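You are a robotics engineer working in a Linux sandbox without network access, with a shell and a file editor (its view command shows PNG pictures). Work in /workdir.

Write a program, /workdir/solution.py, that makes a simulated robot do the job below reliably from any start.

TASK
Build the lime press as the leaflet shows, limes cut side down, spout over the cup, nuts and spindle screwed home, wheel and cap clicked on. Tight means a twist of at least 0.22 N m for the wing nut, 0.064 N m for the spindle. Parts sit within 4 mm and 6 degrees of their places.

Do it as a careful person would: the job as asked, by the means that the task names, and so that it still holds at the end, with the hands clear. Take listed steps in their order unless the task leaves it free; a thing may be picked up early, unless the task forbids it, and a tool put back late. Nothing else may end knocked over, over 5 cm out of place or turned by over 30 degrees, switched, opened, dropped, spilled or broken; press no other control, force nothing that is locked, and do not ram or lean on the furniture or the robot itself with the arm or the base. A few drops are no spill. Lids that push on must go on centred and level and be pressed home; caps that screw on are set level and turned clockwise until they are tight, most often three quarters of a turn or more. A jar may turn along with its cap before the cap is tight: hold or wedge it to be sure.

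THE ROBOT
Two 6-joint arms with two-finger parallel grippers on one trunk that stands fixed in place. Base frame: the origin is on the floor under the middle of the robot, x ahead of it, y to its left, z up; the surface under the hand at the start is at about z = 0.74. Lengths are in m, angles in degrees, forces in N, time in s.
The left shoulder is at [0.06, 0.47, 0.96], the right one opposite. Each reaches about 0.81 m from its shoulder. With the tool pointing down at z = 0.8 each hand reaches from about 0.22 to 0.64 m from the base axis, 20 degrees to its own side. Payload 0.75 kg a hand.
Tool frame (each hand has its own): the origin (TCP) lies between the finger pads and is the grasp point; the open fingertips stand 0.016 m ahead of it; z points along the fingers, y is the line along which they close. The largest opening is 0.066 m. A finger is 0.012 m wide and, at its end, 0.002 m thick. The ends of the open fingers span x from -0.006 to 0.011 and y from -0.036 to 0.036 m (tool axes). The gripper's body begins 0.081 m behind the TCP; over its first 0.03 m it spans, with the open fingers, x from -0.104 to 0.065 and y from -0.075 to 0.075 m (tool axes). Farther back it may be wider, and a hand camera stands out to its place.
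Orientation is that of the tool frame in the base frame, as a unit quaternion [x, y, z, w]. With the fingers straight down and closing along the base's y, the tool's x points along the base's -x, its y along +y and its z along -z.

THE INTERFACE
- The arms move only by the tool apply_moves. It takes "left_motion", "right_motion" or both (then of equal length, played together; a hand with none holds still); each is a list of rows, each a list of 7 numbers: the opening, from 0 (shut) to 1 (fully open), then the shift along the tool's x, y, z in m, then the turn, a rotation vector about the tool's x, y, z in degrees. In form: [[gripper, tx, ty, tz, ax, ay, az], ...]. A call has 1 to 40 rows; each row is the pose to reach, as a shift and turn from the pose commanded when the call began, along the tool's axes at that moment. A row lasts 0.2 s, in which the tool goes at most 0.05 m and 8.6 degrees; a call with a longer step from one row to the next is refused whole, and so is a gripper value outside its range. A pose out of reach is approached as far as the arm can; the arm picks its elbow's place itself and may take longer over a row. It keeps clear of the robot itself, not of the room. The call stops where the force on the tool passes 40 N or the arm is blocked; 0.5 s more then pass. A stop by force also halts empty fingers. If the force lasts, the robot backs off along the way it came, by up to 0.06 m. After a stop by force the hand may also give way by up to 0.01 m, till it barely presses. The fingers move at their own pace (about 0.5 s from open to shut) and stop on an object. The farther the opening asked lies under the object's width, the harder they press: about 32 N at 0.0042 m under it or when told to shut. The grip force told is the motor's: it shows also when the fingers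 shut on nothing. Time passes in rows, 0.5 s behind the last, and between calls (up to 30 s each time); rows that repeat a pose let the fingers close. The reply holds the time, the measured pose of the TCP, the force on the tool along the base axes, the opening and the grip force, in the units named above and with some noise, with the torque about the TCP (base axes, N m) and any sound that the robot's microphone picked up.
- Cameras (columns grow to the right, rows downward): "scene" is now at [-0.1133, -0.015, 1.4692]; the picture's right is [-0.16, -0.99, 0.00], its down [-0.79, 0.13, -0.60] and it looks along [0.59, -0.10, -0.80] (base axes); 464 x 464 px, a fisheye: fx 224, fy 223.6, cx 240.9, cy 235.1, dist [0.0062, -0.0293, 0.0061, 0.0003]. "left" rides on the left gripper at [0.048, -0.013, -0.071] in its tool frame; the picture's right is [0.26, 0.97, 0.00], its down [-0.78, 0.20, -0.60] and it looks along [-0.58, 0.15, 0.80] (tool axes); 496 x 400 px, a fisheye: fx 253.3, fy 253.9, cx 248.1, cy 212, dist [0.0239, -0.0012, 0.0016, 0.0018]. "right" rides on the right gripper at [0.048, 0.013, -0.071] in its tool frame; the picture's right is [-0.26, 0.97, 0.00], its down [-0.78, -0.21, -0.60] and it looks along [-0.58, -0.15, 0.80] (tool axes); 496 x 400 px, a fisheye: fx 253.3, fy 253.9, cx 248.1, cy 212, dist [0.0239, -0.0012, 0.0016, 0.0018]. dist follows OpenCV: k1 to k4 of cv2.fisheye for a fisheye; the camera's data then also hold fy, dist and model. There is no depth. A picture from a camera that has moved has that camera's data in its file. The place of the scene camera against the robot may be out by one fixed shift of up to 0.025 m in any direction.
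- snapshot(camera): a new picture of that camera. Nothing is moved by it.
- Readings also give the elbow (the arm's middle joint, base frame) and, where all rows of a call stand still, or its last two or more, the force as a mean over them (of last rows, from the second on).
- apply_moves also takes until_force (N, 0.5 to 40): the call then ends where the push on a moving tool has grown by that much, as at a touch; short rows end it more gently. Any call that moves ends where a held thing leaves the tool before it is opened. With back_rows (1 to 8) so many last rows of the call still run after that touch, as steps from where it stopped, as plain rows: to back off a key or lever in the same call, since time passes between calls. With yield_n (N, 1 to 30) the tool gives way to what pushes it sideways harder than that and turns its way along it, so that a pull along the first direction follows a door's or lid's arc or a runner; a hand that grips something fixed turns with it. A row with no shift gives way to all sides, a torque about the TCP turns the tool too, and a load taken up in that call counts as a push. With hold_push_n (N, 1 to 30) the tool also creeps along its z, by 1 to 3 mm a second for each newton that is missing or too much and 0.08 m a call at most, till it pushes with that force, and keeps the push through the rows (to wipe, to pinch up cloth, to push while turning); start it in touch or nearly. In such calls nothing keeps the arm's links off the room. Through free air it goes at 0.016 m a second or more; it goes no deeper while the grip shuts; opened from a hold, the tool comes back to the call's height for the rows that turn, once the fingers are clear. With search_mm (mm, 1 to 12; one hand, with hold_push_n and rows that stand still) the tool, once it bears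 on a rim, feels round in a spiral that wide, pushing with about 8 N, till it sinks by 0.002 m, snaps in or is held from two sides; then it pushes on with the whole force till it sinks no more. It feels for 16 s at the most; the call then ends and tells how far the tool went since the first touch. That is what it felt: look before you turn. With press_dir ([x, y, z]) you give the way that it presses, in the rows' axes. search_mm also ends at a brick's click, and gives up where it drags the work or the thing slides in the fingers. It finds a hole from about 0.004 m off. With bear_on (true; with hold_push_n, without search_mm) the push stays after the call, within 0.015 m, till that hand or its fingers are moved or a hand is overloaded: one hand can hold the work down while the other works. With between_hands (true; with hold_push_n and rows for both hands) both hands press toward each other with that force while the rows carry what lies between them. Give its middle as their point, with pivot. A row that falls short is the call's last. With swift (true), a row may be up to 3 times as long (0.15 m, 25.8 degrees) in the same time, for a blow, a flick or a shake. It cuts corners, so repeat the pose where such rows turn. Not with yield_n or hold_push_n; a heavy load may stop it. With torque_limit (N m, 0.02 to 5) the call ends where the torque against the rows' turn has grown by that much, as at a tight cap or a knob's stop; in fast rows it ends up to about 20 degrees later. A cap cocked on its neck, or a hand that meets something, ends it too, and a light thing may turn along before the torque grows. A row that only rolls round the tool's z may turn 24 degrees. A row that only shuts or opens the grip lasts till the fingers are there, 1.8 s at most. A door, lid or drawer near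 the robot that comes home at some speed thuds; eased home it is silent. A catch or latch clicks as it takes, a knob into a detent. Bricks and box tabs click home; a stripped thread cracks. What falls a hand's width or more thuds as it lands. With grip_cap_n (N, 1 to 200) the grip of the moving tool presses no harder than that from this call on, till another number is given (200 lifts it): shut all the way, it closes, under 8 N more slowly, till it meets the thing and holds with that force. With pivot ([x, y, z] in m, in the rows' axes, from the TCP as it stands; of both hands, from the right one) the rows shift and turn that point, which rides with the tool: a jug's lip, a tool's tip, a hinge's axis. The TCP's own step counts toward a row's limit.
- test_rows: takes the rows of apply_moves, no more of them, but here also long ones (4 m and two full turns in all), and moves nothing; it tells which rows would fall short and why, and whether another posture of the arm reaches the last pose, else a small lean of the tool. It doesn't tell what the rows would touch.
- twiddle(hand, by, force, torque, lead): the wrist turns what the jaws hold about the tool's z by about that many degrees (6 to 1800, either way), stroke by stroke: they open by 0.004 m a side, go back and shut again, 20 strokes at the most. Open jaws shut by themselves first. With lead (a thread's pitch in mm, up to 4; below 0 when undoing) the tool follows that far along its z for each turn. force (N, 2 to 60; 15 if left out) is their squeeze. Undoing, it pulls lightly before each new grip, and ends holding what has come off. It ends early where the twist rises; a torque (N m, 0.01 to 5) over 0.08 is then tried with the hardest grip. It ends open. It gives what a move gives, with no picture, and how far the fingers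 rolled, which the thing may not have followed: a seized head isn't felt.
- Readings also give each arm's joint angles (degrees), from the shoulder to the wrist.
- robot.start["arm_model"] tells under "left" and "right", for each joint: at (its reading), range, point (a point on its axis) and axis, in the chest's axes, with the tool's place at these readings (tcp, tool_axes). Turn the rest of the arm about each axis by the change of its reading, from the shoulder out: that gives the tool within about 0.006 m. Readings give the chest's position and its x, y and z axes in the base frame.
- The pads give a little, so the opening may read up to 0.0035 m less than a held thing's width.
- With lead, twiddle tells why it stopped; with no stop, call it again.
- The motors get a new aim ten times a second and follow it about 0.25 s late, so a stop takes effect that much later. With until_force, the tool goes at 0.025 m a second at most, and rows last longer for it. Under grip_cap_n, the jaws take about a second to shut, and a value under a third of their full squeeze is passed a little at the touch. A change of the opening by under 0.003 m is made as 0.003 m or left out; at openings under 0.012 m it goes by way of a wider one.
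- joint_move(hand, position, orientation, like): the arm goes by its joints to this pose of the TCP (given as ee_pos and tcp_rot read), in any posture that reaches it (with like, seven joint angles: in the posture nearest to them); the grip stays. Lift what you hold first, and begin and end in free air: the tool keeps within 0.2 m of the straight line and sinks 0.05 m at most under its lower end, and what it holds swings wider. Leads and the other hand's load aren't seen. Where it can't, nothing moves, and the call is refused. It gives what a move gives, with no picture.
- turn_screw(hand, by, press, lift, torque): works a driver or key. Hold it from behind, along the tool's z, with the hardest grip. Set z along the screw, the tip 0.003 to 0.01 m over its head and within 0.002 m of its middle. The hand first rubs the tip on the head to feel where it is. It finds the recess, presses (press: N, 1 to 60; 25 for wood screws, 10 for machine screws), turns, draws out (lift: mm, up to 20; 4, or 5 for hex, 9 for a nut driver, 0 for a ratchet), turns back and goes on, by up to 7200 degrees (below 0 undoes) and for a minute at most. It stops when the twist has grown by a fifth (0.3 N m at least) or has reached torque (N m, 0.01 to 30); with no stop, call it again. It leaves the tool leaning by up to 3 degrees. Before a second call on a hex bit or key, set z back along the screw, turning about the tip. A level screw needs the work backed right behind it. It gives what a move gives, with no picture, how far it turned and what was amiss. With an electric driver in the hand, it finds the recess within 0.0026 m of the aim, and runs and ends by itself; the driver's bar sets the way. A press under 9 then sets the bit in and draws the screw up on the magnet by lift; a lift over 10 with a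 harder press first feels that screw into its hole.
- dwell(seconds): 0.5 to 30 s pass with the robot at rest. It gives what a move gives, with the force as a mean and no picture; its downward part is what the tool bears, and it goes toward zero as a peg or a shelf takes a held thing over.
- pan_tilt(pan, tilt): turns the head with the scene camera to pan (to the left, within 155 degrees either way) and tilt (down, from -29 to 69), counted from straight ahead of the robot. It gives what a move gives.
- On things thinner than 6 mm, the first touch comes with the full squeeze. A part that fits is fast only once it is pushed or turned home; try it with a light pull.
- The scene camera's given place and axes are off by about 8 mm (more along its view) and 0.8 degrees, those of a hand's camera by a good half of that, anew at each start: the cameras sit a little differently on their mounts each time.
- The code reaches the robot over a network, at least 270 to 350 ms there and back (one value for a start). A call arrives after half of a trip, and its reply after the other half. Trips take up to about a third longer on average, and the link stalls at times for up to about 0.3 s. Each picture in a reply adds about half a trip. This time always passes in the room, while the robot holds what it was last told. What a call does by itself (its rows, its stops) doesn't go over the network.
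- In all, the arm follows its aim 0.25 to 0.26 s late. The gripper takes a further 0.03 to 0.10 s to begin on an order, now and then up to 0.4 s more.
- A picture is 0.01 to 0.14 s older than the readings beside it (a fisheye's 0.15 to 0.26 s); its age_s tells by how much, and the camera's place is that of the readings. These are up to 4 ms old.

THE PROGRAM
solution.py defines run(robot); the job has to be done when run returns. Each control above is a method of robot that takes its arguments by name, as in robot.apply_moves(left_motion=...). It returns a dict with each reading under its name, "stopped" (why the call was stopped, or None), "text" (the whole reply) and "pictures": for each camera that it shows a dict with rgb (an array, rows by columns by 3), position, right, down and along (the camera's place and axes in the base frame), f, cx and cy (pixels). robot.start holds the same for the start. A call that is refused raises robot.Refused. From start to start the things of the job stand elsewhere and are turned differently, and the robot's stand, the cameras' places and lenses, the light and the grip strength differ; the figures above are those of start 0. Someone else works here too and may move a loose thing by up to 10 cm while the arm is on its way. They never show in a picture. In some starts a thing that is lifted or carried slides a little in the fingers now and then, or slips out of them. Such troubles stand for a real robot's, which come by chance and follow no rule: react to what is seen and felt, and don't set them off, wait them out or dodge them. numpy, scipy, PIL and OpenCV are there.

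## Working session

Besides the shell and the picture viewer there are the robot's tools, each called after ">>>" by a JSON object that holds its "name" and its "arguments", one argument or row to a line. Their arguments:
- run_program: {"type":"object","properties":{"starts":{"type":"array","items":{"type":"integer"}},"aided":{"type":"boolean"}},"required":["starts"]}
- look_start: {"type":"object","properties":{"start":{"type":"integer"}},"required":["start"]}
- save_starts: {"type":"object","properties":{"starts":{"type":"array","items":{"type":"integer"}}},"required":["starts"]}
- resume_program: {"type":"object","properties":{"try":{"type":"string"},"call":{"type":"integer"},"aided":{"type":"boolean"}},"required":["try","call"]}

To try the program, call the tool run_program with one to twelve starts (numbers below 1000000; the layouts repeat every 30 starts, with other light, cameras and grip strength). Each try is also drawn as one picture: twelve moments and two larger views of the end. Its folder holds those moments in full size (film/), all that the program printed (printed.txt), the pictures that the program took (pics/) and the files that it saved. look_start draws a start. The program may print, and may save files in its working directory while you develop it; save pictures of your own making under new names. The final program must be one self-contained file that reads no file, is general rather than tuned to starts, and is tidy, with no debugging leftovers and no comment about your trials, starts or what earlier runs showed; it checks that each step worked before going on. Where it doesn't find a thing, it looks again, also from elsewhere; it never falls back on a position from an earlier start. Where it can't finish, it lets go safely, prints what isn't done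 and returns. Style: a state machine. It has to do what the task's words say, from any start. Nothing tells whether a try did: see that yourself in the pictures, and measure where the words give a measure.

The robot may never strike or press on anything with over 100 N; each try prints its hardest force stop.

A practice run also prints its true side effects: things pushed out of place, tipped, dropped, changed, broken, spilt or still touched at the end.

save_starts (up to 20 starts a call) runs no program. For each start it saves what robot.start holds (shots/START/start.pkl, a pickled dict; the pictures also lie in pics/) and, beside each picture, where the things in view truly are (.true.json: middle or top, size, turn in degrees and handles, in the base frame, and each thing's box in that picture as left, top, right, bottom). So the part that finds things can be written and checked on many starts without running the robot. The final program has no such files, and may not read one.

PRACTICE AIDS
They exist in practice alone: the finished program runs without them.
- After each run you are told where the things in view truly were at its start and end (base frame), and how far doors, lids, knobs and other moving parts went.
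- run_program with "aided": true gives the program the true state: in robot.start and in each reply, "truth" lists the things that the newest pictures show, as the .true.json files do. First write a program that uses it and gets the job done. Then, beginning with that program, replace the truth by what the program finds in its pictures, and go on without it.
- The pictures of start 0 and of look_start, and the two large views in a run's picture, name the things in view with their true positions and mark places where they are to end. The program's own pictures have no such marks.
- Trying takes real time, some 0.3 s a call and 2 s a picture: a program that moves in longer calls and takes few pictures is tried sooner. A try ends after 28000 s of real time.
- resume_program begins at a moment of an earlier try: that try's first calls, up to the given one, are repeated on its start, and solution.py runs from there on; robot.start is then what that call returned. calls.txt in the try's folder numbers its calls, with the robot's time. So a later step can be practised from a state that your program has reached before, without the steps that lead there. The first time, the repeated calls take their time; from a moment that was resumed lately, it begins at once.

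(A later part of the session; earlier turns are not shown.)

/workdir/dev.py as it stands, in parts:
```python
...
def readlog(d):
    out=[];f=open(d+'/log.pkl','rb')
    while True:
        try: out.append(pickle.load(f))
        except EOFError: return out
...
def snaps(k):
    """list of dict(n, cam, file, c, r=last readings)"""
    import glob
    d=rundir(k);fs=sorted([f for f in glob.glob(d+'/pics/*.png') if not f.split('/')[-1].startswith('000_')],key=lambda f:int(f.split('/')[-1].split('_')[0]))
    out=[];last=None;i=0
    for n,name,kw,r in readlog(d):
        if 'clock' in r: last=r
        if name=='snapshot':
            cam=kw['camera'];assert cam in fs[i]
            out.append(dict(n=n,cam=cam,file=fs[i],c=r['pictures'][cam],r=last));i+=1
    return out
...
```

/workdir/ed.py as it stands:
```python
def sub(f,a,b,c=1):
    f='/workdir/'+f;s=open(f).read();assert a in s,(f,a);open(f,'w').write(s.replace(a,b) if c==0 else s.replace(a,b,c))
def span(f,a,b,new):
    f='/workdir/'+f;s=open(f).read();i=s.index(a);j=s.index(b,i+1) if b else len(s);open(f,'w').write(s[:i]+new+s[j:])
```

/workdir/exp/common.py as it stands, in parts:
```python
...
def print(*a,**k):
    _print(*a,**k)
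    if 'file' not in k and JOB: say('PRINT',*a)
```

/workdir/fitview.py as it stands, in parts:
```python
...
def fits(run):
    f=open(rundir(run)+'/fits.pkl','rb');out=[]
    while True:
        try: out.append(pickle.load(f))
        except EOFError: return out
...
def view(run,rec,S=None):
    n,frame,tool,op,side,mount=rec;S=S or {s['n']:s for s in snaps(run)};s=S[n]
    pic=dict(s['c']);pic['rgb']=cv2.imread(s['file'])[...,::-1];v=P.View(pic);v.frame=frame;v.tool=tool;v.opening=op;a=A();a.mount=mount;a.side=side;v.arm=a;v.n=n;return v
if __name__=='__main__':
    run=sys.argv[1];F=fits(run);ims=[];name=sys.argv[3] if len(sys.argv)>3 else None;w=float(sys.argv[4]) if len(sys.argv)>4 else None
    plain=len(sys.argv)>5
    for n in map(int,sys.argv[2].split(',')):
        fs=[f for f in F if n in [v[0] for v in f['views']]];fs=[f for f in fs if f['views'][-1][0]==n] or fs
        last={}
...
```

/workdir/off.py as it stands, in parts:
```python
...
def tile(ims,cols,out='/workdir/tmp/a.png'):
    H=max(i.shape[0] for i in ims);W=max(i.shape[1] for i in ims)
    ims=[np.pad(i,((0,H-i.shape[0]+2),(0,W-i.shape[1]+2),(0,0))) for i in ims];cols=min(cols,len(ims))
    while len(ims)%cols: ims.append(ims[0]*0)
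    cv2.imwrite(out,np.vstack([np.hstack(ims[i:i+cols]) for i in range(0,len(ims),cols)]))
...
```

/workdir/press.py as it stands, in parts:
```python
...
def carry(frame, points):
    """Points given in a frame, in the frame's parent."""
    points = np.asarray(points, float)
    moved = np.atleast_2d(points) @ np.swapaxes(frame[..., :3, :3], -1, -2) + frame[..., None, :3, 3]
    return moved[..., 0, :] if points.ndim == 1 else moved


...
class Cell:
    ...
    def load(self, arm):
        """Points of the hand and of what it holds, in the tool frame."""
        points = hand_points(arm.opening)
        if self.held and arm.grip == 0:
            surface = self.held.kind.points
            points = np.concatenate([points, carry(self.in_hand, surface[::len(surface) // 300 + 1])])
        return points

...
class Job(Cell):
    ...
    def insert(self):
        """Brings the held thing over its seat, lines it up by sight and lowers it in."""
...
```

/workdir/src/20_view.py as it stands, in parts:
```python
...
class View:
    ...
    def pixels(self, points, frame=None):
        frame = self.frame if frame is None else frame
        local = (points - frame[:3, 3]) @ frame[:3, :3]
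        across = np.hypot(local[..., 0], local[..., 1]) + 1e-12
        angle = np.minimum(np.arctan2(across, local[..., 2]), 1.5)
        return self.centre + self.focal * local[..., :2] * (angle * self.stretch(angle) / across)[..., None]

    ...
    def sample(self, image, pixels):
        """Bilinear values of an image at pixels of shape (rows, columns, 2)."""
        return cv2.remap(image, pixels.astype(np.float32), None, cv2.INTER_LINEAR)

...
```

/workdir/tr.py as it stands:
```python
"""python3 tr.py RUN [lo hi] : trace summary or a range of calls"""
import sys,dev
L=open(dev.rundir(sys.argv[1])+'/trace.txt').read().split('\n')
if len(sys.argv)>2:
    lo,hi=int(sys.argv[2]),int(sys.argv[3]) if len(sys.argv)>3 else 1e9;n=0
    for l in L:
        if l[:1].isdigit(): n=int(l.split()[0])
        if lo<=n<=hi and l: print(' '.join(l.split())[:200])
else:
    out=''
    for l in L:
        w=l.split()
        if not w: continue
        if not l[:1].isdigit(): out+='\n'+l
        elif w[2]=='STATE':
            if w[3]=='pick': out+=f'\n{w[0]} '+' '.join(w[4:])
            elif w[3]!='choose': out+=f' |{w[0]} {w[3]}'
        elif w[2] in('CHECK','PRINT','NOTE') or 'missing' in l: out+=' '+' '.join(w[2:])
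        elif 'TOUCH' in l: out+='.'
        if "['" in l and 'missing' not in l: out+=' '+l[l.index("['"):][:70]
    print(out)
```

```bash
cd /workdir && python3 tr.py 021; python3 tr.py 021 148 175; python3 tr.py 021 262 300; head -3 runs/021_start0/calls.txt; ls runs/021_start0/pics | head -5
```

```text
 |147 insert.. |159 check CHECK pan [-0.4 2.4 -2.7] [ 0.6 -0.4 4.7] False
163 left pan seat w2 lean0. |175 insert.. |187 check CHECK pan [-0.1 1.4 -0.4] [-0. 0.6 -4. ] True
191 left ring seat w4 lean0. |203 insert.. |215 check CHECK ring [-0.4 1.2 1.3] [ 0. -0.1 0. ] True
219 left sieve seat w11 lean0. |232 insert.. |247 check CHECK sieve [ 0.7 -0.1 1.3] [ 0.4 -0.8 -0. ] True
251 left lime seat w44 lean25. |263 insert. |277 check CHECK lime [-0.2 -1.8 5.2] [-0. 0.1 -0. ] False
281 left lime seat w44 lean25. PRINT pick: the lime isn't gripped PRINT clock 591.5 calls 291 cpu 19
148 336s l 34 [506.2 182.5 867.9] err [-2.3 0.2 -1.7] [0.2 0. 0.4] F [ 2.1 -0.8 0.8] op2.4
149 336s fit HELD pan [149] 0.32 [ 0.3 -0.2 0.3] [ 2.9 -0.3 -0.6] 0.1s
149 336s fit base [149] 0.26 [-0.5 -1.3 -0.9] [-0. 0. -0.] 0.0s
150 338s l 5 [533. 174.1 854. ] err [ 1.1 -0.1 1.1] [0. 0.3 0. ] F [-11.1 6.3 -2. ] op2.4
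151 338s fit HELD pan [151] 0.32 [-0. -0.1 0.3] [ 0.3 0. -0.6] 0.0s
151 338s fit base [149, 151] 0.27 [-0.1 -0.1 -0.1] [0. 0. 0.] 0.1s
152 340s l 2 [532.7 173.3 851.7] err [ 0.4 -0. 1.4] [ 0.1 -0.2 -0.1] F [12.7 -8.1 -3.5] op2.4
153 342s l 1 [532.7 173.3 849.7] err [ 0.8 -0.1 0.4] [ 0.1 -0. -0. ] F [ 2.1 -0.2 -4.3] op2.4
154 343s l 1 [532.7 173.3 847.7] err [ 1. -0.4 0.6] [-0. 0.2 0. ] F [-0.6 0.4 0.3] op2.4
155 344s l 1 [532.7 173.3 847.7] err [ 0.4 -0.3 1.5] [ 0.1 0. -0.1] F [-5.7 4.5 -1.3] op2.4
156 346s l 4 TOUCH [532.7 173.3 839.7] err [ 0.1 0.9 -2.9] [-0.3 -0.1 -0.1] F [ 1.8 -1.8 2.6] op2.4
157 348s l 1 TOUCH [532.7 173.3 838.7] err [-0.1 1. -2.8] [-0.4 -0.1 -0.1] F [ 1.9 -0.5 3.4] op2.4
158 349s l open 9.4 -> 8.8 sq0 moved [-0.4 -0.2 0.4]
159 351s l 4 [533.2 172.7 872.1] err [-1. 1.4 -1.2] [-0.2 -0.1 0.2] F [ 0.1 -0.9 -4.4] op8.8
159 351s STATE check left pan seat w2 lean0
160 353s l open 66.0 -> 65.6 sq0 moved [-0.3 0.7 -2. ]
162 356s l 5 [505.9 178.9 880.5] err [ 1.4 2.2 -1.8] [ 0. -0.2 -0.3] F [13.1 -7.4 -1.4] op65.6
163 356s fit base [161, 163] 0.29 [ 1.3 2. -0.1] [-0.1 0.1 0.1] 0.1s
163 356s fit pan [161, 163] 0.36 [-2.3 -0.3 2.7] [ 0.5 -0.2 -4.7] 0.1s
163 356s CHECK pan [-0.4 2.4 -2.7] [ 0.6 -0.4 4.7] False
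163 356s STATE choose
163 356s STATE pick left pan seat w2 lean0
164 370s l 24 [496.2 161.3 874.6] err [ 1.1 -0.6 -1.8] [ 0.3 0.1 -0.2] F [ 2. -0.5 3.8] op65.6
165 370s fit pan [165] 0.35 [-0.1 0.2 -1.1] [ 0.8 -0.4 1.9] 0.1s
166 372s l 3 [516.4 139.1 859.6] err [ 0.9 0.6 -1.3] [ 0.2 0.1 -0.1] F [-12.9 8.9 0.1] op16.3
167 372s fit pan [165, 167] 0.32 [-0. 0.1 0.3] [-0.8 -0.3 -1.3] 0.1s
168 374s l 2 [515.4 138.5 857.5] err [ 0.9 0.9 -0.2] [-0.1 0.1 0. ] F [ 0.7 -0.3 3.4] op16.3
169 376s l 2 [515.4 138.5 854.5] err [ 0.7 -0.2 2.9] [ 0.1 -0. 0.1] F [-5.6 4.4 -0.5] op16.3
170 378s l 6 [515.4 138.5 839.9] err [ 0.5 1.1 -0.5] [-0.3 0.1 0.1] F [ 0.2 -0.5 2.3] op16.3
171 380s l 2 [515.4 138.5 837.4] err [ 0.2 0. -0.3] [-0.1 0. -0. ] F [-2.6 1.7 2.4] op16.3
172 381s l 2 TOUCH [515.4 138.5 834.9] err [-0.7 -0.6 -1.1] [ 0.1 0. -0.1] F [ 1.1 -1.3 2.5] op16.3
173 383s l open 0.0 -> 3.1 sq32 moved [-3.4 1.4 1.1]
174 385s l 4 [515.4 138.5 864.9] err [-4.2 0.3 4.9] [-0.4 -0.1 -0.3] F [ 1.1 -1. -7.3] op3.1
175 385s fit HELD pan [175] 0.32 [ 3.6 -0.8 1. ] [ 1.2 -3. 0.9] 0.1s
175 385s STATE insert left pan seat w2 lean0
262 542s l 4 [235.1 105.6 788. ] err [0.7 1.6 2.3] [-0.1 0.6 -0.3] F [ 0.4 -1.1 -5.7] op40.1
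263 542s fit HELD lime [263] 0.35 [-0.5 -0.1 -0.3] [0.2 0.1 0.1] 0.0s
263 542s STATE insert left lime seat w44 lean25
264 549s l 22 [463.9 193.7 866.5] err [-0.6 1.6 1. ] [0.1 0.2 0.1] F [ 3. -1.6 2.1] op40.1
265 549s fit HELD lime [265] 0.39 [-0.5 0.4 0.2] [-0.1 -0.6 -0. ] 0.0s
265 549s fit base [265] 0.55 [-0.5 0.7 0. ] [0.2 0.2 0.1] 0.0s
265 549s fit ring [265] 0.60 [-0. -0.6 -0.2] [-0.2 -0.1 -0.1] 0.0s
266 552s l 4 [445.8 204.5 847.6] err [ 1. 1.6 -7.2] [-0.1 -0.8 -0. ] F [11.4 -6.5 1.2] op40.1
267 552s fit HELD lime [267] 0.43 [-0.1 0. -0.2] [-0.4 0.5 -0.2] 0.1s
267 552s fit base [265, 267] 0.57 [0. 0.1 0.1] [0. 0. 0.1] 0.1s
267 552s fit ring [265, 267] 0.63 [ 0.1 -0.1 -0. ] [-0.2 -0.3 -0.1] 0.1s
268 555s l 6 [445.6 204.6 844.5] err [ 0.5 -0.4 4.5] [-0. 0.5 0. ] F [-3.2 2.9 1.1] op40.1
269 556s l 2 [445.6 204.6 842.5] err [-0.6 -1. 0.8] [ 0.1 -0.1 0.1] F [-5.8 4.3 -0.4] op40.1
270 557s l 1 [445.6 204.6 840.5] err [-0.7 -1.1 -1.1] [ 0.1 -0.3 0.1] F [-12.1 7.5 2.3] op40.1
271 558s l 1 [445.6 204.6 840.5] err [-0.6 -1.1 -1. ] [ 0.1 -0.2 0.1] F [ 4. -2. 5.] op40.1
272 560s l 1 [445.6 204.6 840.5] err [-0.3 -1.1 -0.7] [ 0.1 -0.1 0.1] F [ 4.2 -2.1 3.8] op40.1
273 561s l 1 [445.6 204.6 840.5] err [-0.1 -0.9 -0.5] [ 0.1 -0.1 0.1] F [ 3.7 -2.6 5. ] op40.1
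274 562s l 1 [445.6 204.6 840.5] err [-0.1 -0.8 -0.3] [ 0.1 -0.1 0.1] F [ 1.5 -1.6 4.7] op40.1
275 564s l 3 TOUCH [445.6 204.6 836.5] err [ 1. -0.5 -0.9] [0.1 0.1 0.2] F [ 5.3 -3.6 6.4] op40.1
276 565s l open 48.0 -> 47.9 sq0 moved [-0.2 1.4 1.9]
277 567s l 3 [445.1 206. 861.9] err [0.9 0.5 2.6] [-0.1 0. -0. ] F [ 0.9 -1.7 -4.8] op47.9
277 567s STATE check left lime seat w44 lean25
278 569s l open 66.0 -> 66.0 sq0 moved [-0.1 0.3 -0.6]
280 573s l 9 [463.1 195.2 865.5] err [ 1.6 -0.2 0.1] [-0.1 0.3 -0. ] F [ 2.2 -2.8 2.3] op66.0
281 573s fit base [279, 281] 0.55 [-0.1 -0.2 -0.1] [-0.1 -0.1 0. ] 0.1s
281 573s fit lime [279, 281] 0.52 [ 2.4 -1.8 -4.6] [0. 0.1 0. ] 0.1s
281 573s CHECK lime [-0.2 -1.8 5.2] [-0. 0.1 -0. ] False
281 573s STATE choose
281 573s STATE pick left lime seat w44 lean25
282 577s l 8 [426.4 216.5 887.3] err [-0.7 -0.1 2.4] [0.1 0.6 0. ] F [-1.9 0.8 1.7] op66.0
283 577s fit lime [283] 0.46 [-1. 0.1 0.9] [-1.2 2.3 -0.6] 0.1s
284 580s l 2 [445.6 204.5 872.3] err [-1.7 -0.6 -0.7] [-0. 0. 0.] F [-12. 6.5 -0.4] op51.0
285 580s fit lime [283, 285] 0.49 [-0. 0.1 0.1] [-0.1 -0.3 -0. ] 0.1s
286 582s l 3 [446. 203.9 867.7] err [-0.1 0.9 -0.9] [-0.1 -0.4 -0.2] F [-12.9 8. -0.4] op51.0
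287 583s l 2 [446. 203.9 864.7] err [-0.3 0.3 -0.7] [-0. -0.2 -0.1] F [-12.4 8.2 0.1] op51.0
288 586s l 12 [446. 203.9 843.1] err [ 0.7 -0. 0.2] [ 0.1 -0.3 -0. ] F [1.1 0. 2.6] op51.0
289 588s l 2 [446. 203.9 840.6] err [ 0.9 -0.1 -0.7] [ 0. 0. -0.] F [-11.1 7.8 -0.1] op51.0
290 590s l 2 TOUCH [446. 203.9 838.1] err [ 0.4 -0.1 -1.2] [ 0. 0.2 -0. ] F [-6.1 4.2 1.4] op51.0
291 592s l open 0.0 -> 39.4 sq32 moved [-1.1 -0.4 0.1]
291 592s PRINT pick: the lime isn't gripped
291 592s PRINT clock 591.5 calls 291 cpu 19
1 1.9 s joint_move
2 3.5 s joint_move
3 5.5 s apply_moves
178_left.json
178_left.png
180_left.json
180_left.png
182_left.json
```

View /workdir/runs/021_start0/film.png

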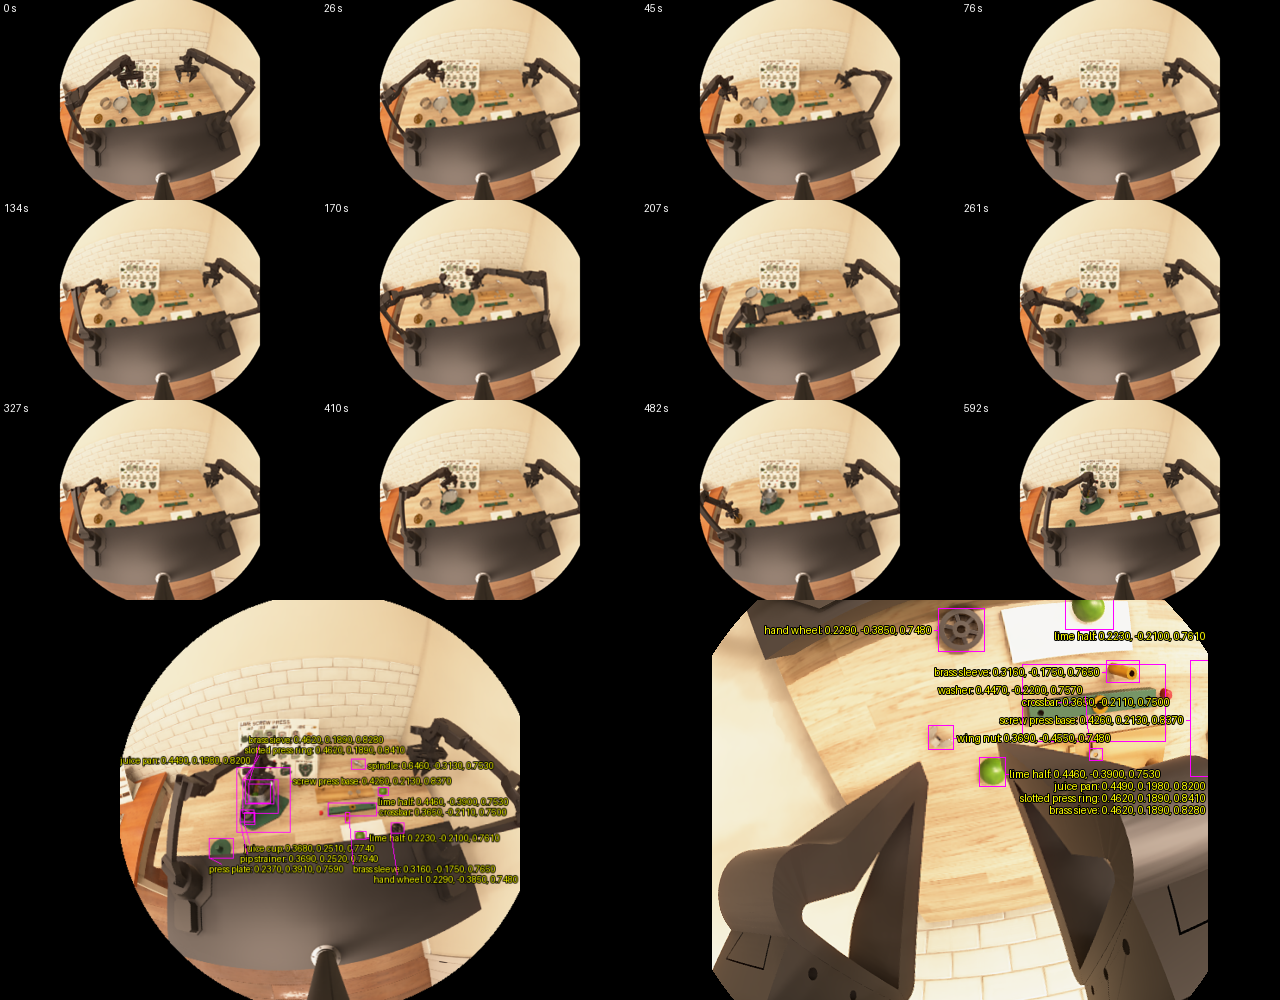

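```bash
cd /workdir && python3 - <<'E'
import json,glob,collections
S=collections.defaultdict(set)
for f in glob.glob('shots/*/pics/*.true.json'):
    d=json.load(open(f))
    d=d if isinstance(d,list) else d.get('things',d)
    for t in d: S[t['name']].add(tuple(t.get('size',())))
for k,v in S.items(): print(k,sorted(v)[:5],len(v))
E
cat param.py tmp/pb.py; python3 fitview.py 021 161,163,187 pan 0.22 p
```

```text
screw press base [(0.226, 0.216, 0.195)] 1
juice cup [(0.052, 0.051, 0.04)] 1
pip strainer [(0.056, 0.053, 0.023)] 1
juice pan [(0.152, 0.179, 0.028)] 1
slotted press ring [(0.119, 0.117, 0.05)] 1
brass sieve [(0.107, 0.107, 0.024)] 1
lime half [(0.046, 0.046, 0.026)] 1
press plate [(0.108, 0.108, 0.039)] 1
crossbar [(0.22, 0.03, 0.02)] 1
brass sleeve [(0.018, 0.018, 0.05)] 1
washer [(0.021, 0.021, 0.003)] 1
wing nut [(0.04, 0.017, 0.023)] 1
from prof import *
from press import lathe,tube,slab,block,rounded,Shape,FLAT,turn,Z,MM,DEG
from scipy.spatial import cKDTree
def pfit(build,p0,sets,spacing=1.0,psig=1.5,rounds=5,own=0.4):
    """sets: list of [frame, views, spread]"""
    names=list(p0);p=np.array([p0[k] for k in names],float);q0=p.copy();n=len(p)
    mk=lambda p:Shape(*build(**dict(zip(names,p))),spacing=spacing*MM)
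    for it in range(rounds):
        sh=mk(p);D=[]
        for k in range(n):
            for e in (1e-3,-1e-3):
                s2=mk(p+np.eye(n)[k]*e)
                if len(s2.edge_points)==len(sh.edge_points): D.append((s2.edge_points-sh.edge_points)/e);break
            else: D.append(sh.edge_points*0)
        D=np.array(D);tree=cKDTree(sh.edge_points);rows=[];S=[];N=n+sum(6+2*len(s[1]) for s in sets);col=n;cols=[];prs=[]
        for f,W,spr in sets:
            c0=col;cols.append(c0);col+=6
            for v in W:
                pr=P.Probe(sh,f,[v],(),500)
                if not pr.scans: col+=2;continue
                pts=P.seen_edges(sh,f,v,(),500)[0];idx=tree.query(P.carry(P.inverse(f),pts))[1]
                J=np.zeros((len(pts),N));J[:,:n]=np.einsum('knj,nj->nk',D[:,idx]@f[:3,:3].T,pr.slope[:,:3])*psig
                J[:,c0:c0+6]=pr.slope@spr;J[:,col:col+2]=pr.slope[:,:3]@v.frame[:3,:2]*own*MM;col+=2
                rows.append(J);S.append(pr.strength(np.arange(-4,4.01,.2)))
            prs.append(pr)
        J=np.vstack(rows);S=np.vstack(S);o=np.arange(-4,4.01,.2)
        pk=np.where((S>=np.roll(S,1,1))&(S>np.roll(S,-1,1)),S,0);pk[:,[0,-1]]=0;x=np.zeros(N);made=np.r_[(p-q0)/psig,np.zeros(N-n)]
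        for w in ((1.5,1.2,1,1) if it<2 else (1.5,1,.8,.7,.7)):
            vt=pk*np.exp(-.5*((o-(J@x)[:,None])/w)**2);Wt=J.T*vt.max(1)**2;H=Wt@J+np.eye(N);x=np.linalg.solve(H,Wt@o[vt.argmax(1)]-made)
        p+=x[:n]*psig
        for s,c0,pr in zip(sets,cols,prs): s[0]=pr.moved(s[2]@x[c0:c0+6])
    sd=np.sqrt(np.diag(np.linalg.inv(H)))[:n]*psig
    print(f'{vt.max(1).mean():.2f}',' '.join(f'{k}={a:.1f}({b:.1f})' for k,a,b in zip(names,p,sd)),[np.round((s[0][2,3]-.74)*1e3,1) for s in sets])
    return mk(p)
import sys;sys.path.insert(0,'/workdir')
from param import *
import fitview as FV
from dev import snaps
F=FV.fits('015');S={s['n']:s for s in snaps('015')}
recs={r[0]:r for f in F for r in f['views']}
B=[f for f in F if f['name']=='base']
print([ (f['views'][-1][0]) for f in B])

def build(low,top,rt,ri,ro,ca,pr,pt,pi_,pf,st,rod,x0,x1,x2,y1,y2,cr,rr,rtop,sr):
    O=[(x0,-y1),(x1,-y1),(x2,-y2),(x2,y2),(x1,y1),(x0,y1)]
    return [slab(rounded(O,cr),low,top),lathe([(0,15),(pr,15),(pr,pt),(pi_,pt),(pi_,pf),(0,pf)]),tube(ri,ro,15,rt,(ca,0,0)),*[lathe([(0,15),(sr,15),(sr,st),(rr,st),(rr,rtop),(0,rtop)],(0,y,0)) for y in(-rod,rod)]]
for low,top in ((3,12),(10,14),(12,15)):
  p0=dict(low=low,top=top,rt=18,ri=24.8,ro=29,ca=111.3,pr=46.8,pt=72,pi_=41.1,pf=66,st=112,rod=94,x0=-65.5,x1=35.5,x2=149.5,y1=112.3,y2=39.3,cr=20,rr=3.8,rtop=195,sr=8.7)
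  sets=[[B[1]['frame'],[FV.view('015',recs[n],S) for n in (58,60)],P.freedom(2,2,.5,.5)],[[f for f in B if f['views'][-1][0]==127][0]['frame'],[FV.view('015',recs[n],S) for n in (75,90,92,125,127,129,140)],P.freedom(2,2,.5,.5)]]
  sh=pfit(build,p0,sets,spacing=2,rounds=5)
ims=[]
for f,W,_ in sets:
    for v in W[:4]:
        import off
        im=off.overlay(v,[],size=660)
        k=660/2/248;M=np.array([[-k,0,330+k*248],[0,-k,330+k*200]])
        for p in P.seen_edges(sh,f,v,(),700)[1]@M[:,:2].T+M[:,2]: cv2.circle(im,tuple(np.round(p*16).astype(int).tolist()),12,(255,0,255),-1,cv2.LINE_AA,4)
        ims.append(im)
off.tile(ims,3)Traceback (most recent call last):
  File "/workdir/fitview.py", line 20, in <module>
    v=view(run,next(r for r in fs[0]['views'] if r[0]==n));items=[(P.KINDS[f['name']],f['frame']) for f in last.values()]
                               ~~^^^
IndexError: list index out of range
```

View /workdir/tmp/a.png

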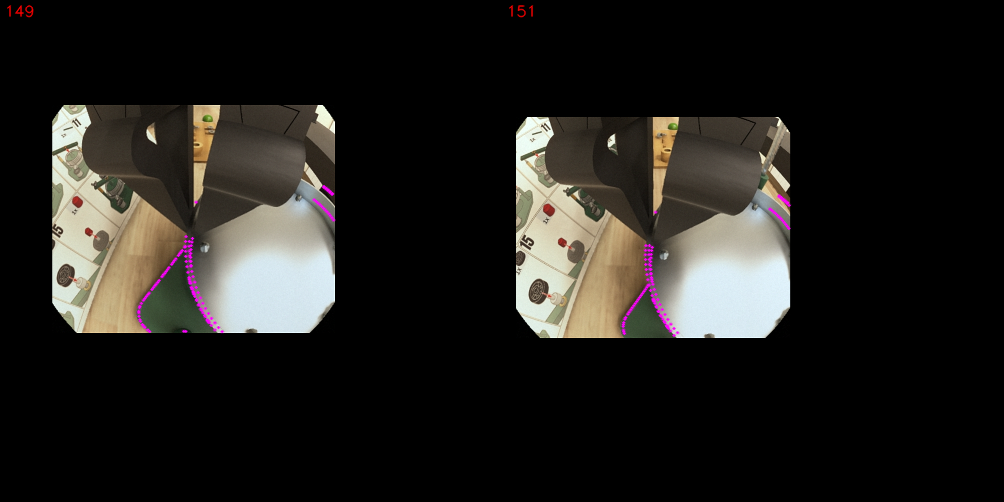

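```bash
cd /workdir && python3 - <<'E'
from ed import *
sub('fitview.py',"        fs=[f for f in F if n in","        n=min({v[0] for f in F for v in f['views']},key=lambda k:abs(k-n))\n        fs=[f for f in F if n in")
sub('fitview.py',"    run=sys.argv[1];","    import os;os.system('rm -f /workdir/tmp/a.png')\n    run=sys.argv[1];")
E
python3 fitview.py 021 161,163,165,191 pan 0.22 p
```

```text
(no output)
```

View /workdir/tmp/a.png

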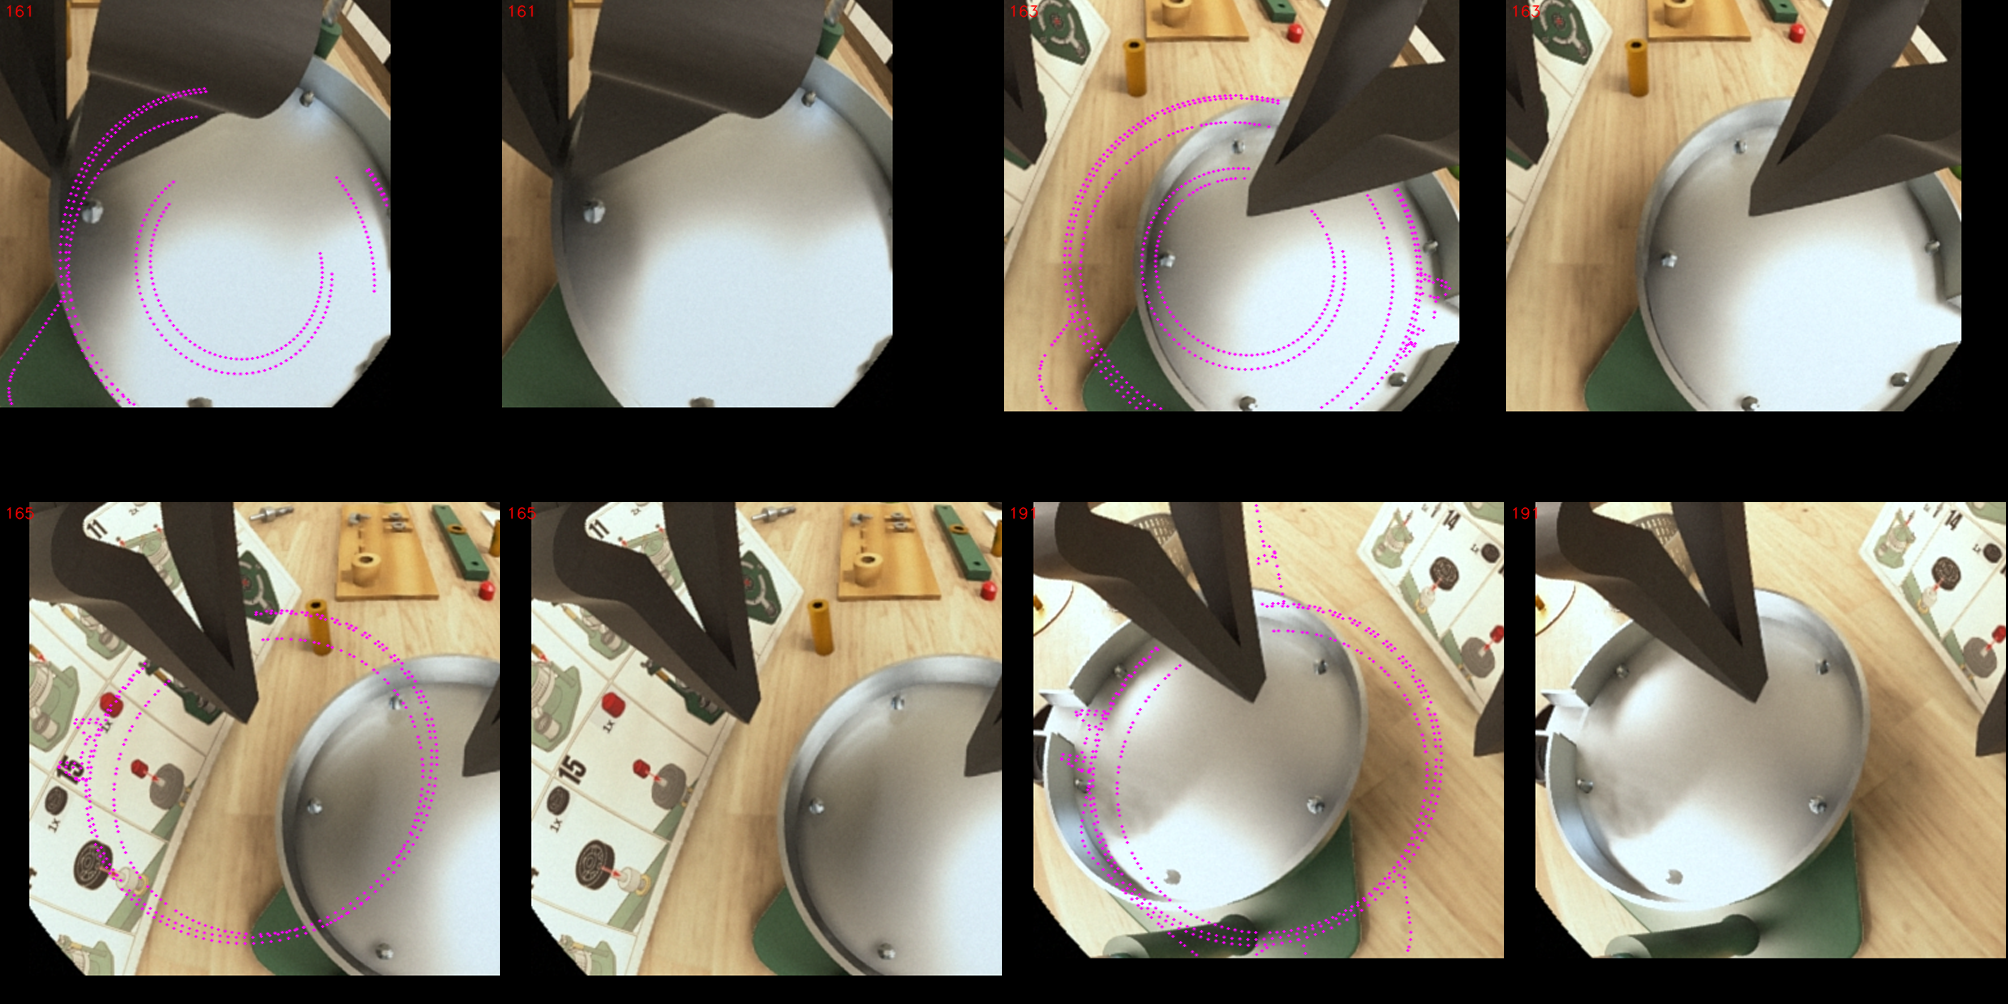

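```bash
cd /workdir && python3 - <<'E'
from ed import *
sub('dev.py',"    out=[];last=None;i=0\n    for n,name,kw,r in readlog(d):","    L=readlog(d);out=[];last=None;i=len(fs)-sum(l[1]=='snapshot' for l in L)\n    for n,name,kw,r in L:")
E
cat off.py; cat > tmp/pp.py <<'E'
import sys;sys.path.insert(0,'/workdir')
from param import *
import fitview as FV,off
from dev import snaps
F=FV.fits('021');S={s['n']:s for s in snaps('021')}
recs={r[0]:r for f in F for r in f['views']}
B=[f for f in F if f['name']=='pan' and not f['held']]
print([[v[0] for v in f['views']] for f in B])
ims=[]
for f in (B[0],B[-1]):
  for r in f['views']:
    v=FV.view('021',r,S);g=np.linspace(-.11,.11,500);X,Y=np.meshgrid(g,g[::-1])
    for z in (.011,):
        pts=P.carry(f['frame'],np.stack([X,Y,0*X+z],-1).reshape(-1,3)).reshape(500,500,3)
        im=v.sample(v.rgb,v.pixels(pts))[...,::-1].copy()
        for rr in (.06,.065): cv2.circle(im,(250,250),int(rr/.22*500),(255,0,255),1)
        ims.append(im)
off.tile(ims,4)
E
python3 tmp/pp.py
```

```text
"""offline replay helpers"""
import sys,pickle,glob,json,cv2,numpy as np
sys.path.insert(0,'/workdir')
import press as P
from dev import readlog,rundir,snaps
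np.set_printoptions(precision=3,suppress=True,linewidth=170)
class Fake:
    def __init__(s,run):
        s.dir=rundir(run);s.log=readlog(s.dir);s.start=s.log[0][3]
        for c,p in s.start['pictures'].items(): p['rgb']=cv2.imread(f'{s.dir}/pics/000_{c}.png')[...,::-1]
def load(run,arms=None,lo=0,hi=1e9):
    f=Fake(run)
    arms=arms or [P.Arm(f,'left'),P.Arm(f,'right')];views=[]
    for s in snaps(run):
        if not lo<=s['n']<=hi: continue
        pic=dict(s['c']);pic['rgb']=cv2.imread(s['file'])[...,::-1]
        if s['cam']=='scene': v=P.View(pic)
        else:
            a=arms[s['cam']=='right'];a.take_reading(s['r']);v=P.View(pic,a)
        v.n=s['n'];views.append(v)
    return arms,views
def truth(start):
    out=[]
    for t in json.load(open(f'/workdir/shots/{start%30}/pics/000_scene.true.json')) if 0 else []: pass
    return out
import os
def calibrated(run,extra=None,hi=40):
    """arms and views of a survey run, calibration cached"""
    arms,views=load(run,hi=hi);f=f'/workdir/tmp/cal_{os.path.basename(rundir(run))}.pkl'
    if not os.path.exists(f):
        P.calibrate(arms,views);pickle.dump(([(a.offset,a.sag,a.mount) for a in arms],[v.frame for v in views]),open(f,'wb'))
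    c,fr=pickle.load(open(f,'rb'))
    for a,(o,s,m) in zip(arms,c): a.offset,a.sag,a.mount=o,s,m
    for v,k in zip(views,fr): v.locate();v.frame=k
    return arms,views
def rect(v,o,ex,ey,w,h,s):
    """picture laid on the plane through o (centre), ex to the right, ey up; w,h in mm; s px/mm"""
    gx=(np.arange(int(w*s))+.5)/s-w/2;gy=h/2-(np.arange(int(h*s))+.5)/s
    pts=np.array(o)+(gx[None,:,None]*np.array(ex)+gy[:,None,None]*np.array(ey))*1e-3
    return cv2.remap(np.ascontiguousarray(v.rgb[...,::-1]),v.pixels(pts).astype(np.float32),None,cv2.INTER_CUBIC)
def tile(ims,cols,out='/workdir/tmp/a.png'):
    H=max(i.shape[0] for i in ims);W=max(i.shape[1] for i in ims)
    ims=[np.pad(i,((0,H-i.shape[0]+2),(0,W-i.shape[1]+2),(0,0))) for i in ims];cols=min(cols,len(ims))
    while len(ims)%cols: ims.append(ims[0]*0)
    cv2.imwrite(out,np.vstack([np.hstack(ims[i:i+cols]) for i in range(0,len(ims),cols)]))
def label(im,t): cv2.putText(im,str(t),(4,16),0,0.5,(0,0,255),1,cv2.LINE_AA);return im
def things(start):
    seen={}
    for f in glob.glob(f'/workdir/shots/{start%30}/pics/*.true.json'):
        for t in json.load(open(f))['things']: seen[(t['name'],tuple(t['centre']))]=t
    return list(seen.values())
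def tri(pairs):
    A=np.zeros((3,3));b=np.zeros(3)
    for v,uv in pairs:
        r=v.frame[:3,:3]@v.local_rays(np.array(uv,float));M=np.eye(3)-np.outer(r,r);A+=M;b+=M@v.eye
    return np.linalg.solve(A,b)
def overlay(v,items,c=None,w=None,size=420,blockers=()):
    """crop about c (w metres wide) with the edges of items=[(shape,frame)]"""
    im=np.ascontiguousarray(v.rgb[...,::-1])
    if c is None: u0=np.array([248,200.]);half=248
    else: u0=v.pixels(np.array(c));half=max(12,w/2*253/P.length(np.array(c)-v.eye))
    k=size/2/half;M=np.array([[-k,0,size/2+k*u0[0]],[0,-k,size/2+k*u0[1]]])
    out=cv2.warpAffine(im,M,(size,size),flags=cv2.INTER_CUBIC)
    for i,(sh,f) in enumerate(items):
        _,px,_=P.seen_edges(sh,f,v,list(blockers)+[P.Thing(next(n for n,k in P.KINDS.items() if k is it[0]),it[1]) for j,it in enumerate(items) if j!=i],400)
        for p in px@M[:,:2].T+M[:,2]: cv2.circle(out,tuple(np.round(p*16).astype(int).tolist()),14,(255,0,255),-1,cv2.LINE_AA,4)
    return label(out,getattr(v,'n',''))
def survey_run(k):
    return os.path.basename([d for d in sorted(glob.glob(f'/workdir/runs/0*_start{k}')) if os.path.basename(d)[:3] in ('007','011','012','013')][0])
[[161, 163], [165], [165, 167], [189, 191], [205], [205, 207]]
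```

View /workdir/tmp/a.png

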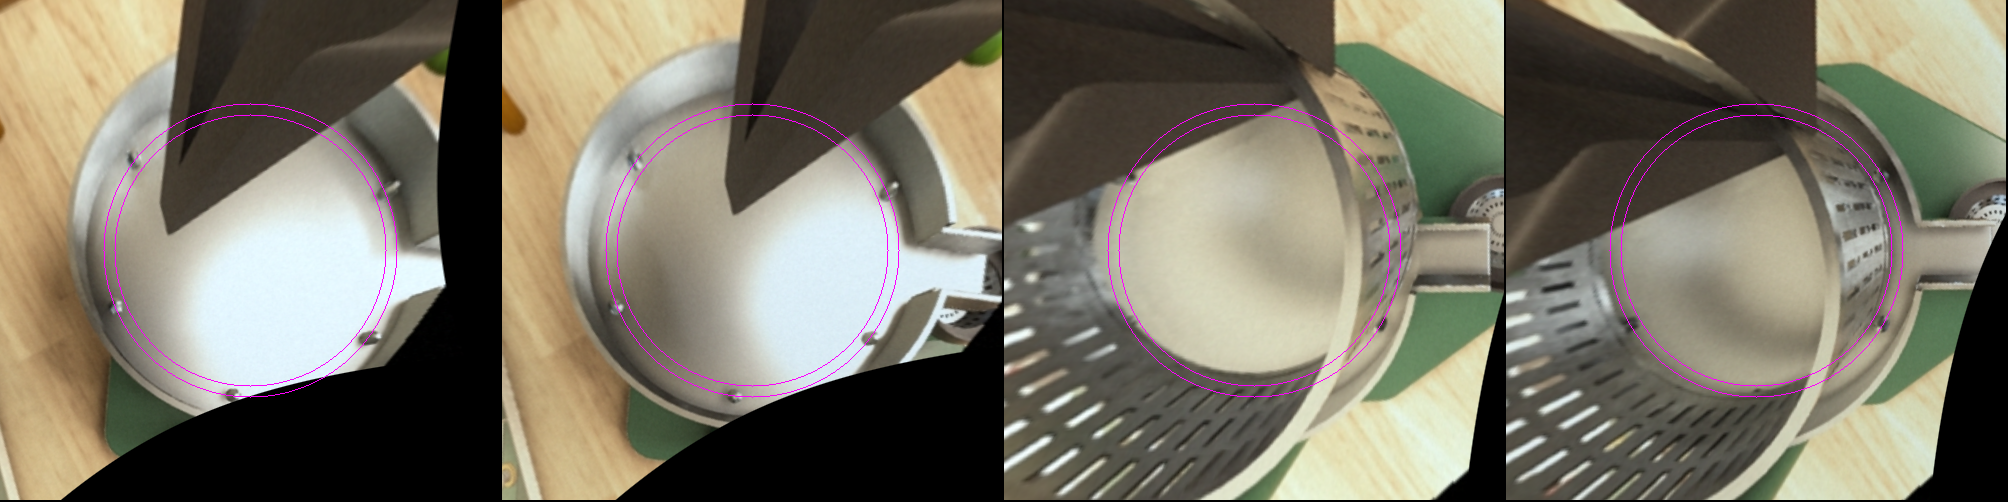

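```bash
cd /workdir && cat src/15_shapes.py; cat prof.py
```

```text
# ---------------------------------------------------------------- shapes

def lathe(profile, at=(0, 0, 0)):
    """Rings of a turned body; the profile (radius, height in mm) runs out along the foot and then up."""
    radius, height = np.array(profile, float).T
    sides = 24 if radius.max() < 10 else 32 if radius.max() < 30 else 56
    angles = np.arange(sides) * 2 * np.pi / sides
    rings = np.stack(np.broadcast_arrays(radius[:, None] * np.cos(angles), radius[:, None] * np.sin(angles),
                                         height[:, None]), -1)
    return (rings + at) * MM


def tube(inner, outer, low, high, at=(0, 0, 0)):
    return lathe([(inner, low), (outer, low), (outer, high), (inner, high), (inner, low)], at)


def slab(outline, low, high, axes=np.eye(3)):
    """Rings of a convex outline (mm, anticlockwise) drawn out from low to high."""
    outline = np.array(outline, float)
    middle = np.tile(outline.mean(0), (len(outline), 1))
    rings = [np.column_stack([ring, np.full(len(ring), z)])
             for ring, z in ((middle, low), (outline, low), (outline, high), (middle, high))]
    return np.array(rings) @ axes.T * MM


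def block(xs, ys, zs):
    return slab([(xs[0], ys[0]), (xs[1], ys[0]), (xs[1], ys[1]), (xs[0], ys[1])], *zs)


def rounded(corners, radius):
    """An anticlockwise convex outline with its corners rounded."""
    corners, outline = np.array(corners, float), []
    for before, corner, after in zip(np.roll(corners, 1, 0), corners, np.roll(corners, -1, 0)):
        first = bearing(corner - before) - np.pi / 2
        sweep = wrap(bearing(after - corner) - bearing(corner - before))
        spokes = np.array([(np.cos(a), np.sin(a)) for a in first + np.linspace(0, sweep, 7)])
        outline += list(corner + radius * (spokes - spokes[3] / np.cos(sweep / 2)))
    return outline


class Shape:
    """A solid made of lofts: triangles that block the sight, edges to match and points to keep clear of."""

    def __init__(self, *lofts, spacing=1.5 * MM):
        triangles, edges = [], []
        for rings in lofts:
            onward = np.roll(rings, -1, 1)
            normal = unit(np.cross(onward[1:] - rings[:-1], rings[1:] - onward[:-1]))
            triangles += [np.stack([rings[:-1], onward[:-1], onward[1:]], -2),
                          np.stack([rings[:-1], onward[1:], rings[1:]], -2)]
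            below = normal[-1:] if np.allclose(rings[0], rings[-1]) else normal[:1]
            edges += [np.stack([rings[:-1], onward[:-1], np.concatenate([below, normal[:-1]]), normal], -2),
                      np.stack([rings[:-1], rings[1:], np.roll(normal, 1, 1), normal], -2)]
        triangles = np.concatenate([t.reshape(-1, 3, 3) for t in triangles])
        area = length(np.cross(triangles[:, 1] - triangles[:, 0], triangles[:, 2] - triangles[:, 0]))
        self.triangles = triangles[area > 1e-10]
        self.corners = np.unique(self.triangles.reshape(-1, 3).round(5), axis=0)
        self.middle = (self.corners.min(0) + self.corners.max(0)) / 2 * Z
        self.radius = length(self.corners - self.middle).max()
        self.sample_edges(np.concatenate([e.reshape(-1, 4, 3) for e in edges]), spacing)
        self.spacing = max(2 * spacing, 3 * MM)
        self.sample_surface(self.spacing)

    def sample_edges(self, edges, spacing):
        edges = edges[(length(edges[:, 1] - edges[:, 0]) > 1e-5) & ((edges[:, 2] * edges[:, 3]).sum(1) < 0.9999)]
        span = length(edges[:, 1] - edges[:, 0])
        counts = np.ceil(span / spacing).astype(int)
        share = np.concatenate([(np.arange(count) + 0.5) / count for count in counts])[:, None]
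        start, end, self.left_normal, self.right_normal = np.repeat(edges, counts, 0).transpose(1, 0, 2)
        self.edge_points = start + share * (end - start)
        self.edge_steps = (end - start) / np.repeat(counts, counts)[:, None]
        self.crease = (self.left_normal * self.right_normal).sum(1) < np.cos(35 * DEG)

    def sample_surface(self, spacing):
        a, b, c = self.triangles.transpose(1, 0, 2)
        normal = np.cross(b - a, c - a)
        area = length(normal) / 2
        count = int(6 * area.sum() / spacing ** 2) + 50
        random = np.random.default_rng(0)
        chosen = random.choice(len(area), count, p=area / area.sum())
        points = np.einsum("nk,nkj->nj", random.dirichlet(np.ones(3), count), self.triangles[chosen])
        kept = np.unique(np.floor(points / spacing).astype(int), axis=0, return_index=True)[1]
        self.points, self.normals = points[kept], unit(normal[chosen][kept])

    def outline(self, eye):
        """Points and steps along the creases and limbs that face an eye given in the shape's frame."""
        sight = eye - self.edge_points
        left, right = (sight * self.left_normal).sum(1) > 0, (sight * self.right_normal).sum(1) > 0
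        shown = (left != right) | (self.crease & left)
        return self.edge_points[shown], self.edge_steps[shown]

    def hides(self, eye, points, slack=1.0 * MM):
        """Which points lie behind the shape as seen from the eye, all in the shape's frame."""
        rays, toward = points - eye, self.middle - eye
        hidden = np.zeros(len(points), bool)
        near = length(np.cross(unit(rays), toward)) < self.radius
        near &= length(rays) > length(toward) - self.radius
        if near.any():
            corners = self.triangles - eye
            planes = np.cross(corners, np.roll(corners, -1, 1))
            volume = (planes[:, 0] * corners[:, 2]).sum(1)
            planes = (planes[volume < -1e-14] / volume[volume < -1e-14, None, None]).astype(np.float32)
            u, v, w = (rays[near].astype(np.float32) @ planes[:, k].T for k in range(3))
            ahead = u + v + w > 1 + slack / length(rays[near])[:, None]
            hidden[near] = ((np.minimum(np.minimum(u, v), w) >= 0) & ahead).any(1)
        return hidden
from off import *
def allviews(start):
    arms,V=calibrated(f'007_start{start}')
    for r in {0:['008','009'],14:['005']}[start]:
        a,_=calibrated(f'007_start{start}');V=V+[v for v in load(r,a)[1] if v.arm]
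    for v in V:
        v.img=cv2.GaussianBlur(np.sqrt(v.rgb.astype(np.float32)),(0,0),0.5);v.mask=v.clear_mask
    return V
def near(V,c,n=6):
    out=[]
    for v in V:
        p=v.pixels(np.array(c));
        if 0<p[0]<495 and 0<p[1]<399 and v.mask[int(p[1]),int(p[0])]: out.append((P.length(v.eye-c),v))
    return [v for d,v in sorted(out,key=lambda t:t[0])[:n]]
def resp(v,c,R,Zs,n=72,ax=np.eye(3)):
    a=np.arange(n)*2*np.pi/n;d=np.stack([np.cos(a),np.sin(a),0*a],-1)@ax.T;t=np.stack([-np.sin(a),np.cos(a),0*a],-1)@ax.T
    p=c+(R[:,None,None]*d+Zs[:,None,None]*ax[:,2])*1e-3;u=v.pixels(p);nn=P.unit(v.pixels(p+t*1e-4)-u)[...,::-1]*[1,-1]
    g=v.sample(v.img,u+nn*.6)-v.sample(v.img,u-nn*.6);m=v.sample(v.mask,u)>0
    g=np.sqrt((g**2).sum(-1));return np.where(m,g/(g+1.5),np.nan)
def pmap(V,c,rr,zz,s):
    r=np.arange(*rr,1/s);z=np.arange(*zz,1/s)[::-1];R,Zs=[a.ravel() for a in np.meshgrid(r,z)]
    out=[]
    for k in range(0,len(R),8000): out.append(np.nanmean(np.concatenate([resp(v,c,R[k:k+8000],Zs[k:k+8000]) for v in V],1),1))
    return r,z,np.concatenate(out).reshape(len(z),len(r))
def centre(V,c,r,z):
    from scipy.optimize import minimize
    f=lambda x:-np.nanmean([resp(v,c+np.r_[x[:2],0]*1e-3,x[2:3],x[3:4]) for v in V])
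    best=min((minimize(f,[0,0,r+dr,z],method='Nelder-Mead',options=dict(initial_simplex=np.array([0,0,r+dr,z])+np.vstack([np.zeros(4),np.eye(4)]),xatol=.02,fatol=1e-5)) for dr in (-1,0,1)),key=lambda o:o.fun)
    return c+np.r_[best.x[:2],0]*1e-3,best.x
def show(name,V,c,r0,z0,rr,zz,s=4,n=5):
    from scipy.ndimage import maximum_filter
    c=np.array([*c,0.74]);W=near(V,c+[0,0,z0*1e-3],n);c,x=centre(W,c,r0,z0)
    r,z,m=pmap(W,c,rr,zz,s);pk=np.argwhere((m==maximum_filter(m,int(s*1.2)|1))&(m>np.percentile(m,80)));pk=sorted(pk,key=lambda p:-m[tuple(p)])[:8]
    print(name,[v.n for v in W],c[:2]*1e3,x,' '.join(f'({r[j]:.1f},{z[i]:.1f}:{m[i,j]:.2f})' for i,j in pk))
    k=480/max(m.shape);im=cv2.applyColorMap(cv2.resize(((m-m.min())/np.ptp(m)*255).astype(np.uint8),None,fx=k,fy=k),cv2.COLORMAP_TURBO)
    return label(im,f'{name} r{rr} z{zz}')
def grid(im,w,h,s,step):
    for k in range(-int(w/2/step),int(w/2/step)+1):
        x=int((w/2+k*step)*s);cv2.line(im,(x,0),(x,8),(255,0,0),1);cv2.putText(im,str(k*step),(x-8,20),0,0.35,(255,0,0),1)
        for j in range(-int(h/2/step),int(h/2/step)+1):
            y=int((h/2-j*step)*s);cv2.circle(im,(x,y),1,(255,0,0),-1)
    for j in range(-int(h/2/step),int(h/2/step)+1): cv2.putText(im,str(j*step),(1,int((h/2-j*step)*s)+4),0,0.35,(255,0,0),1)
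    return im
```

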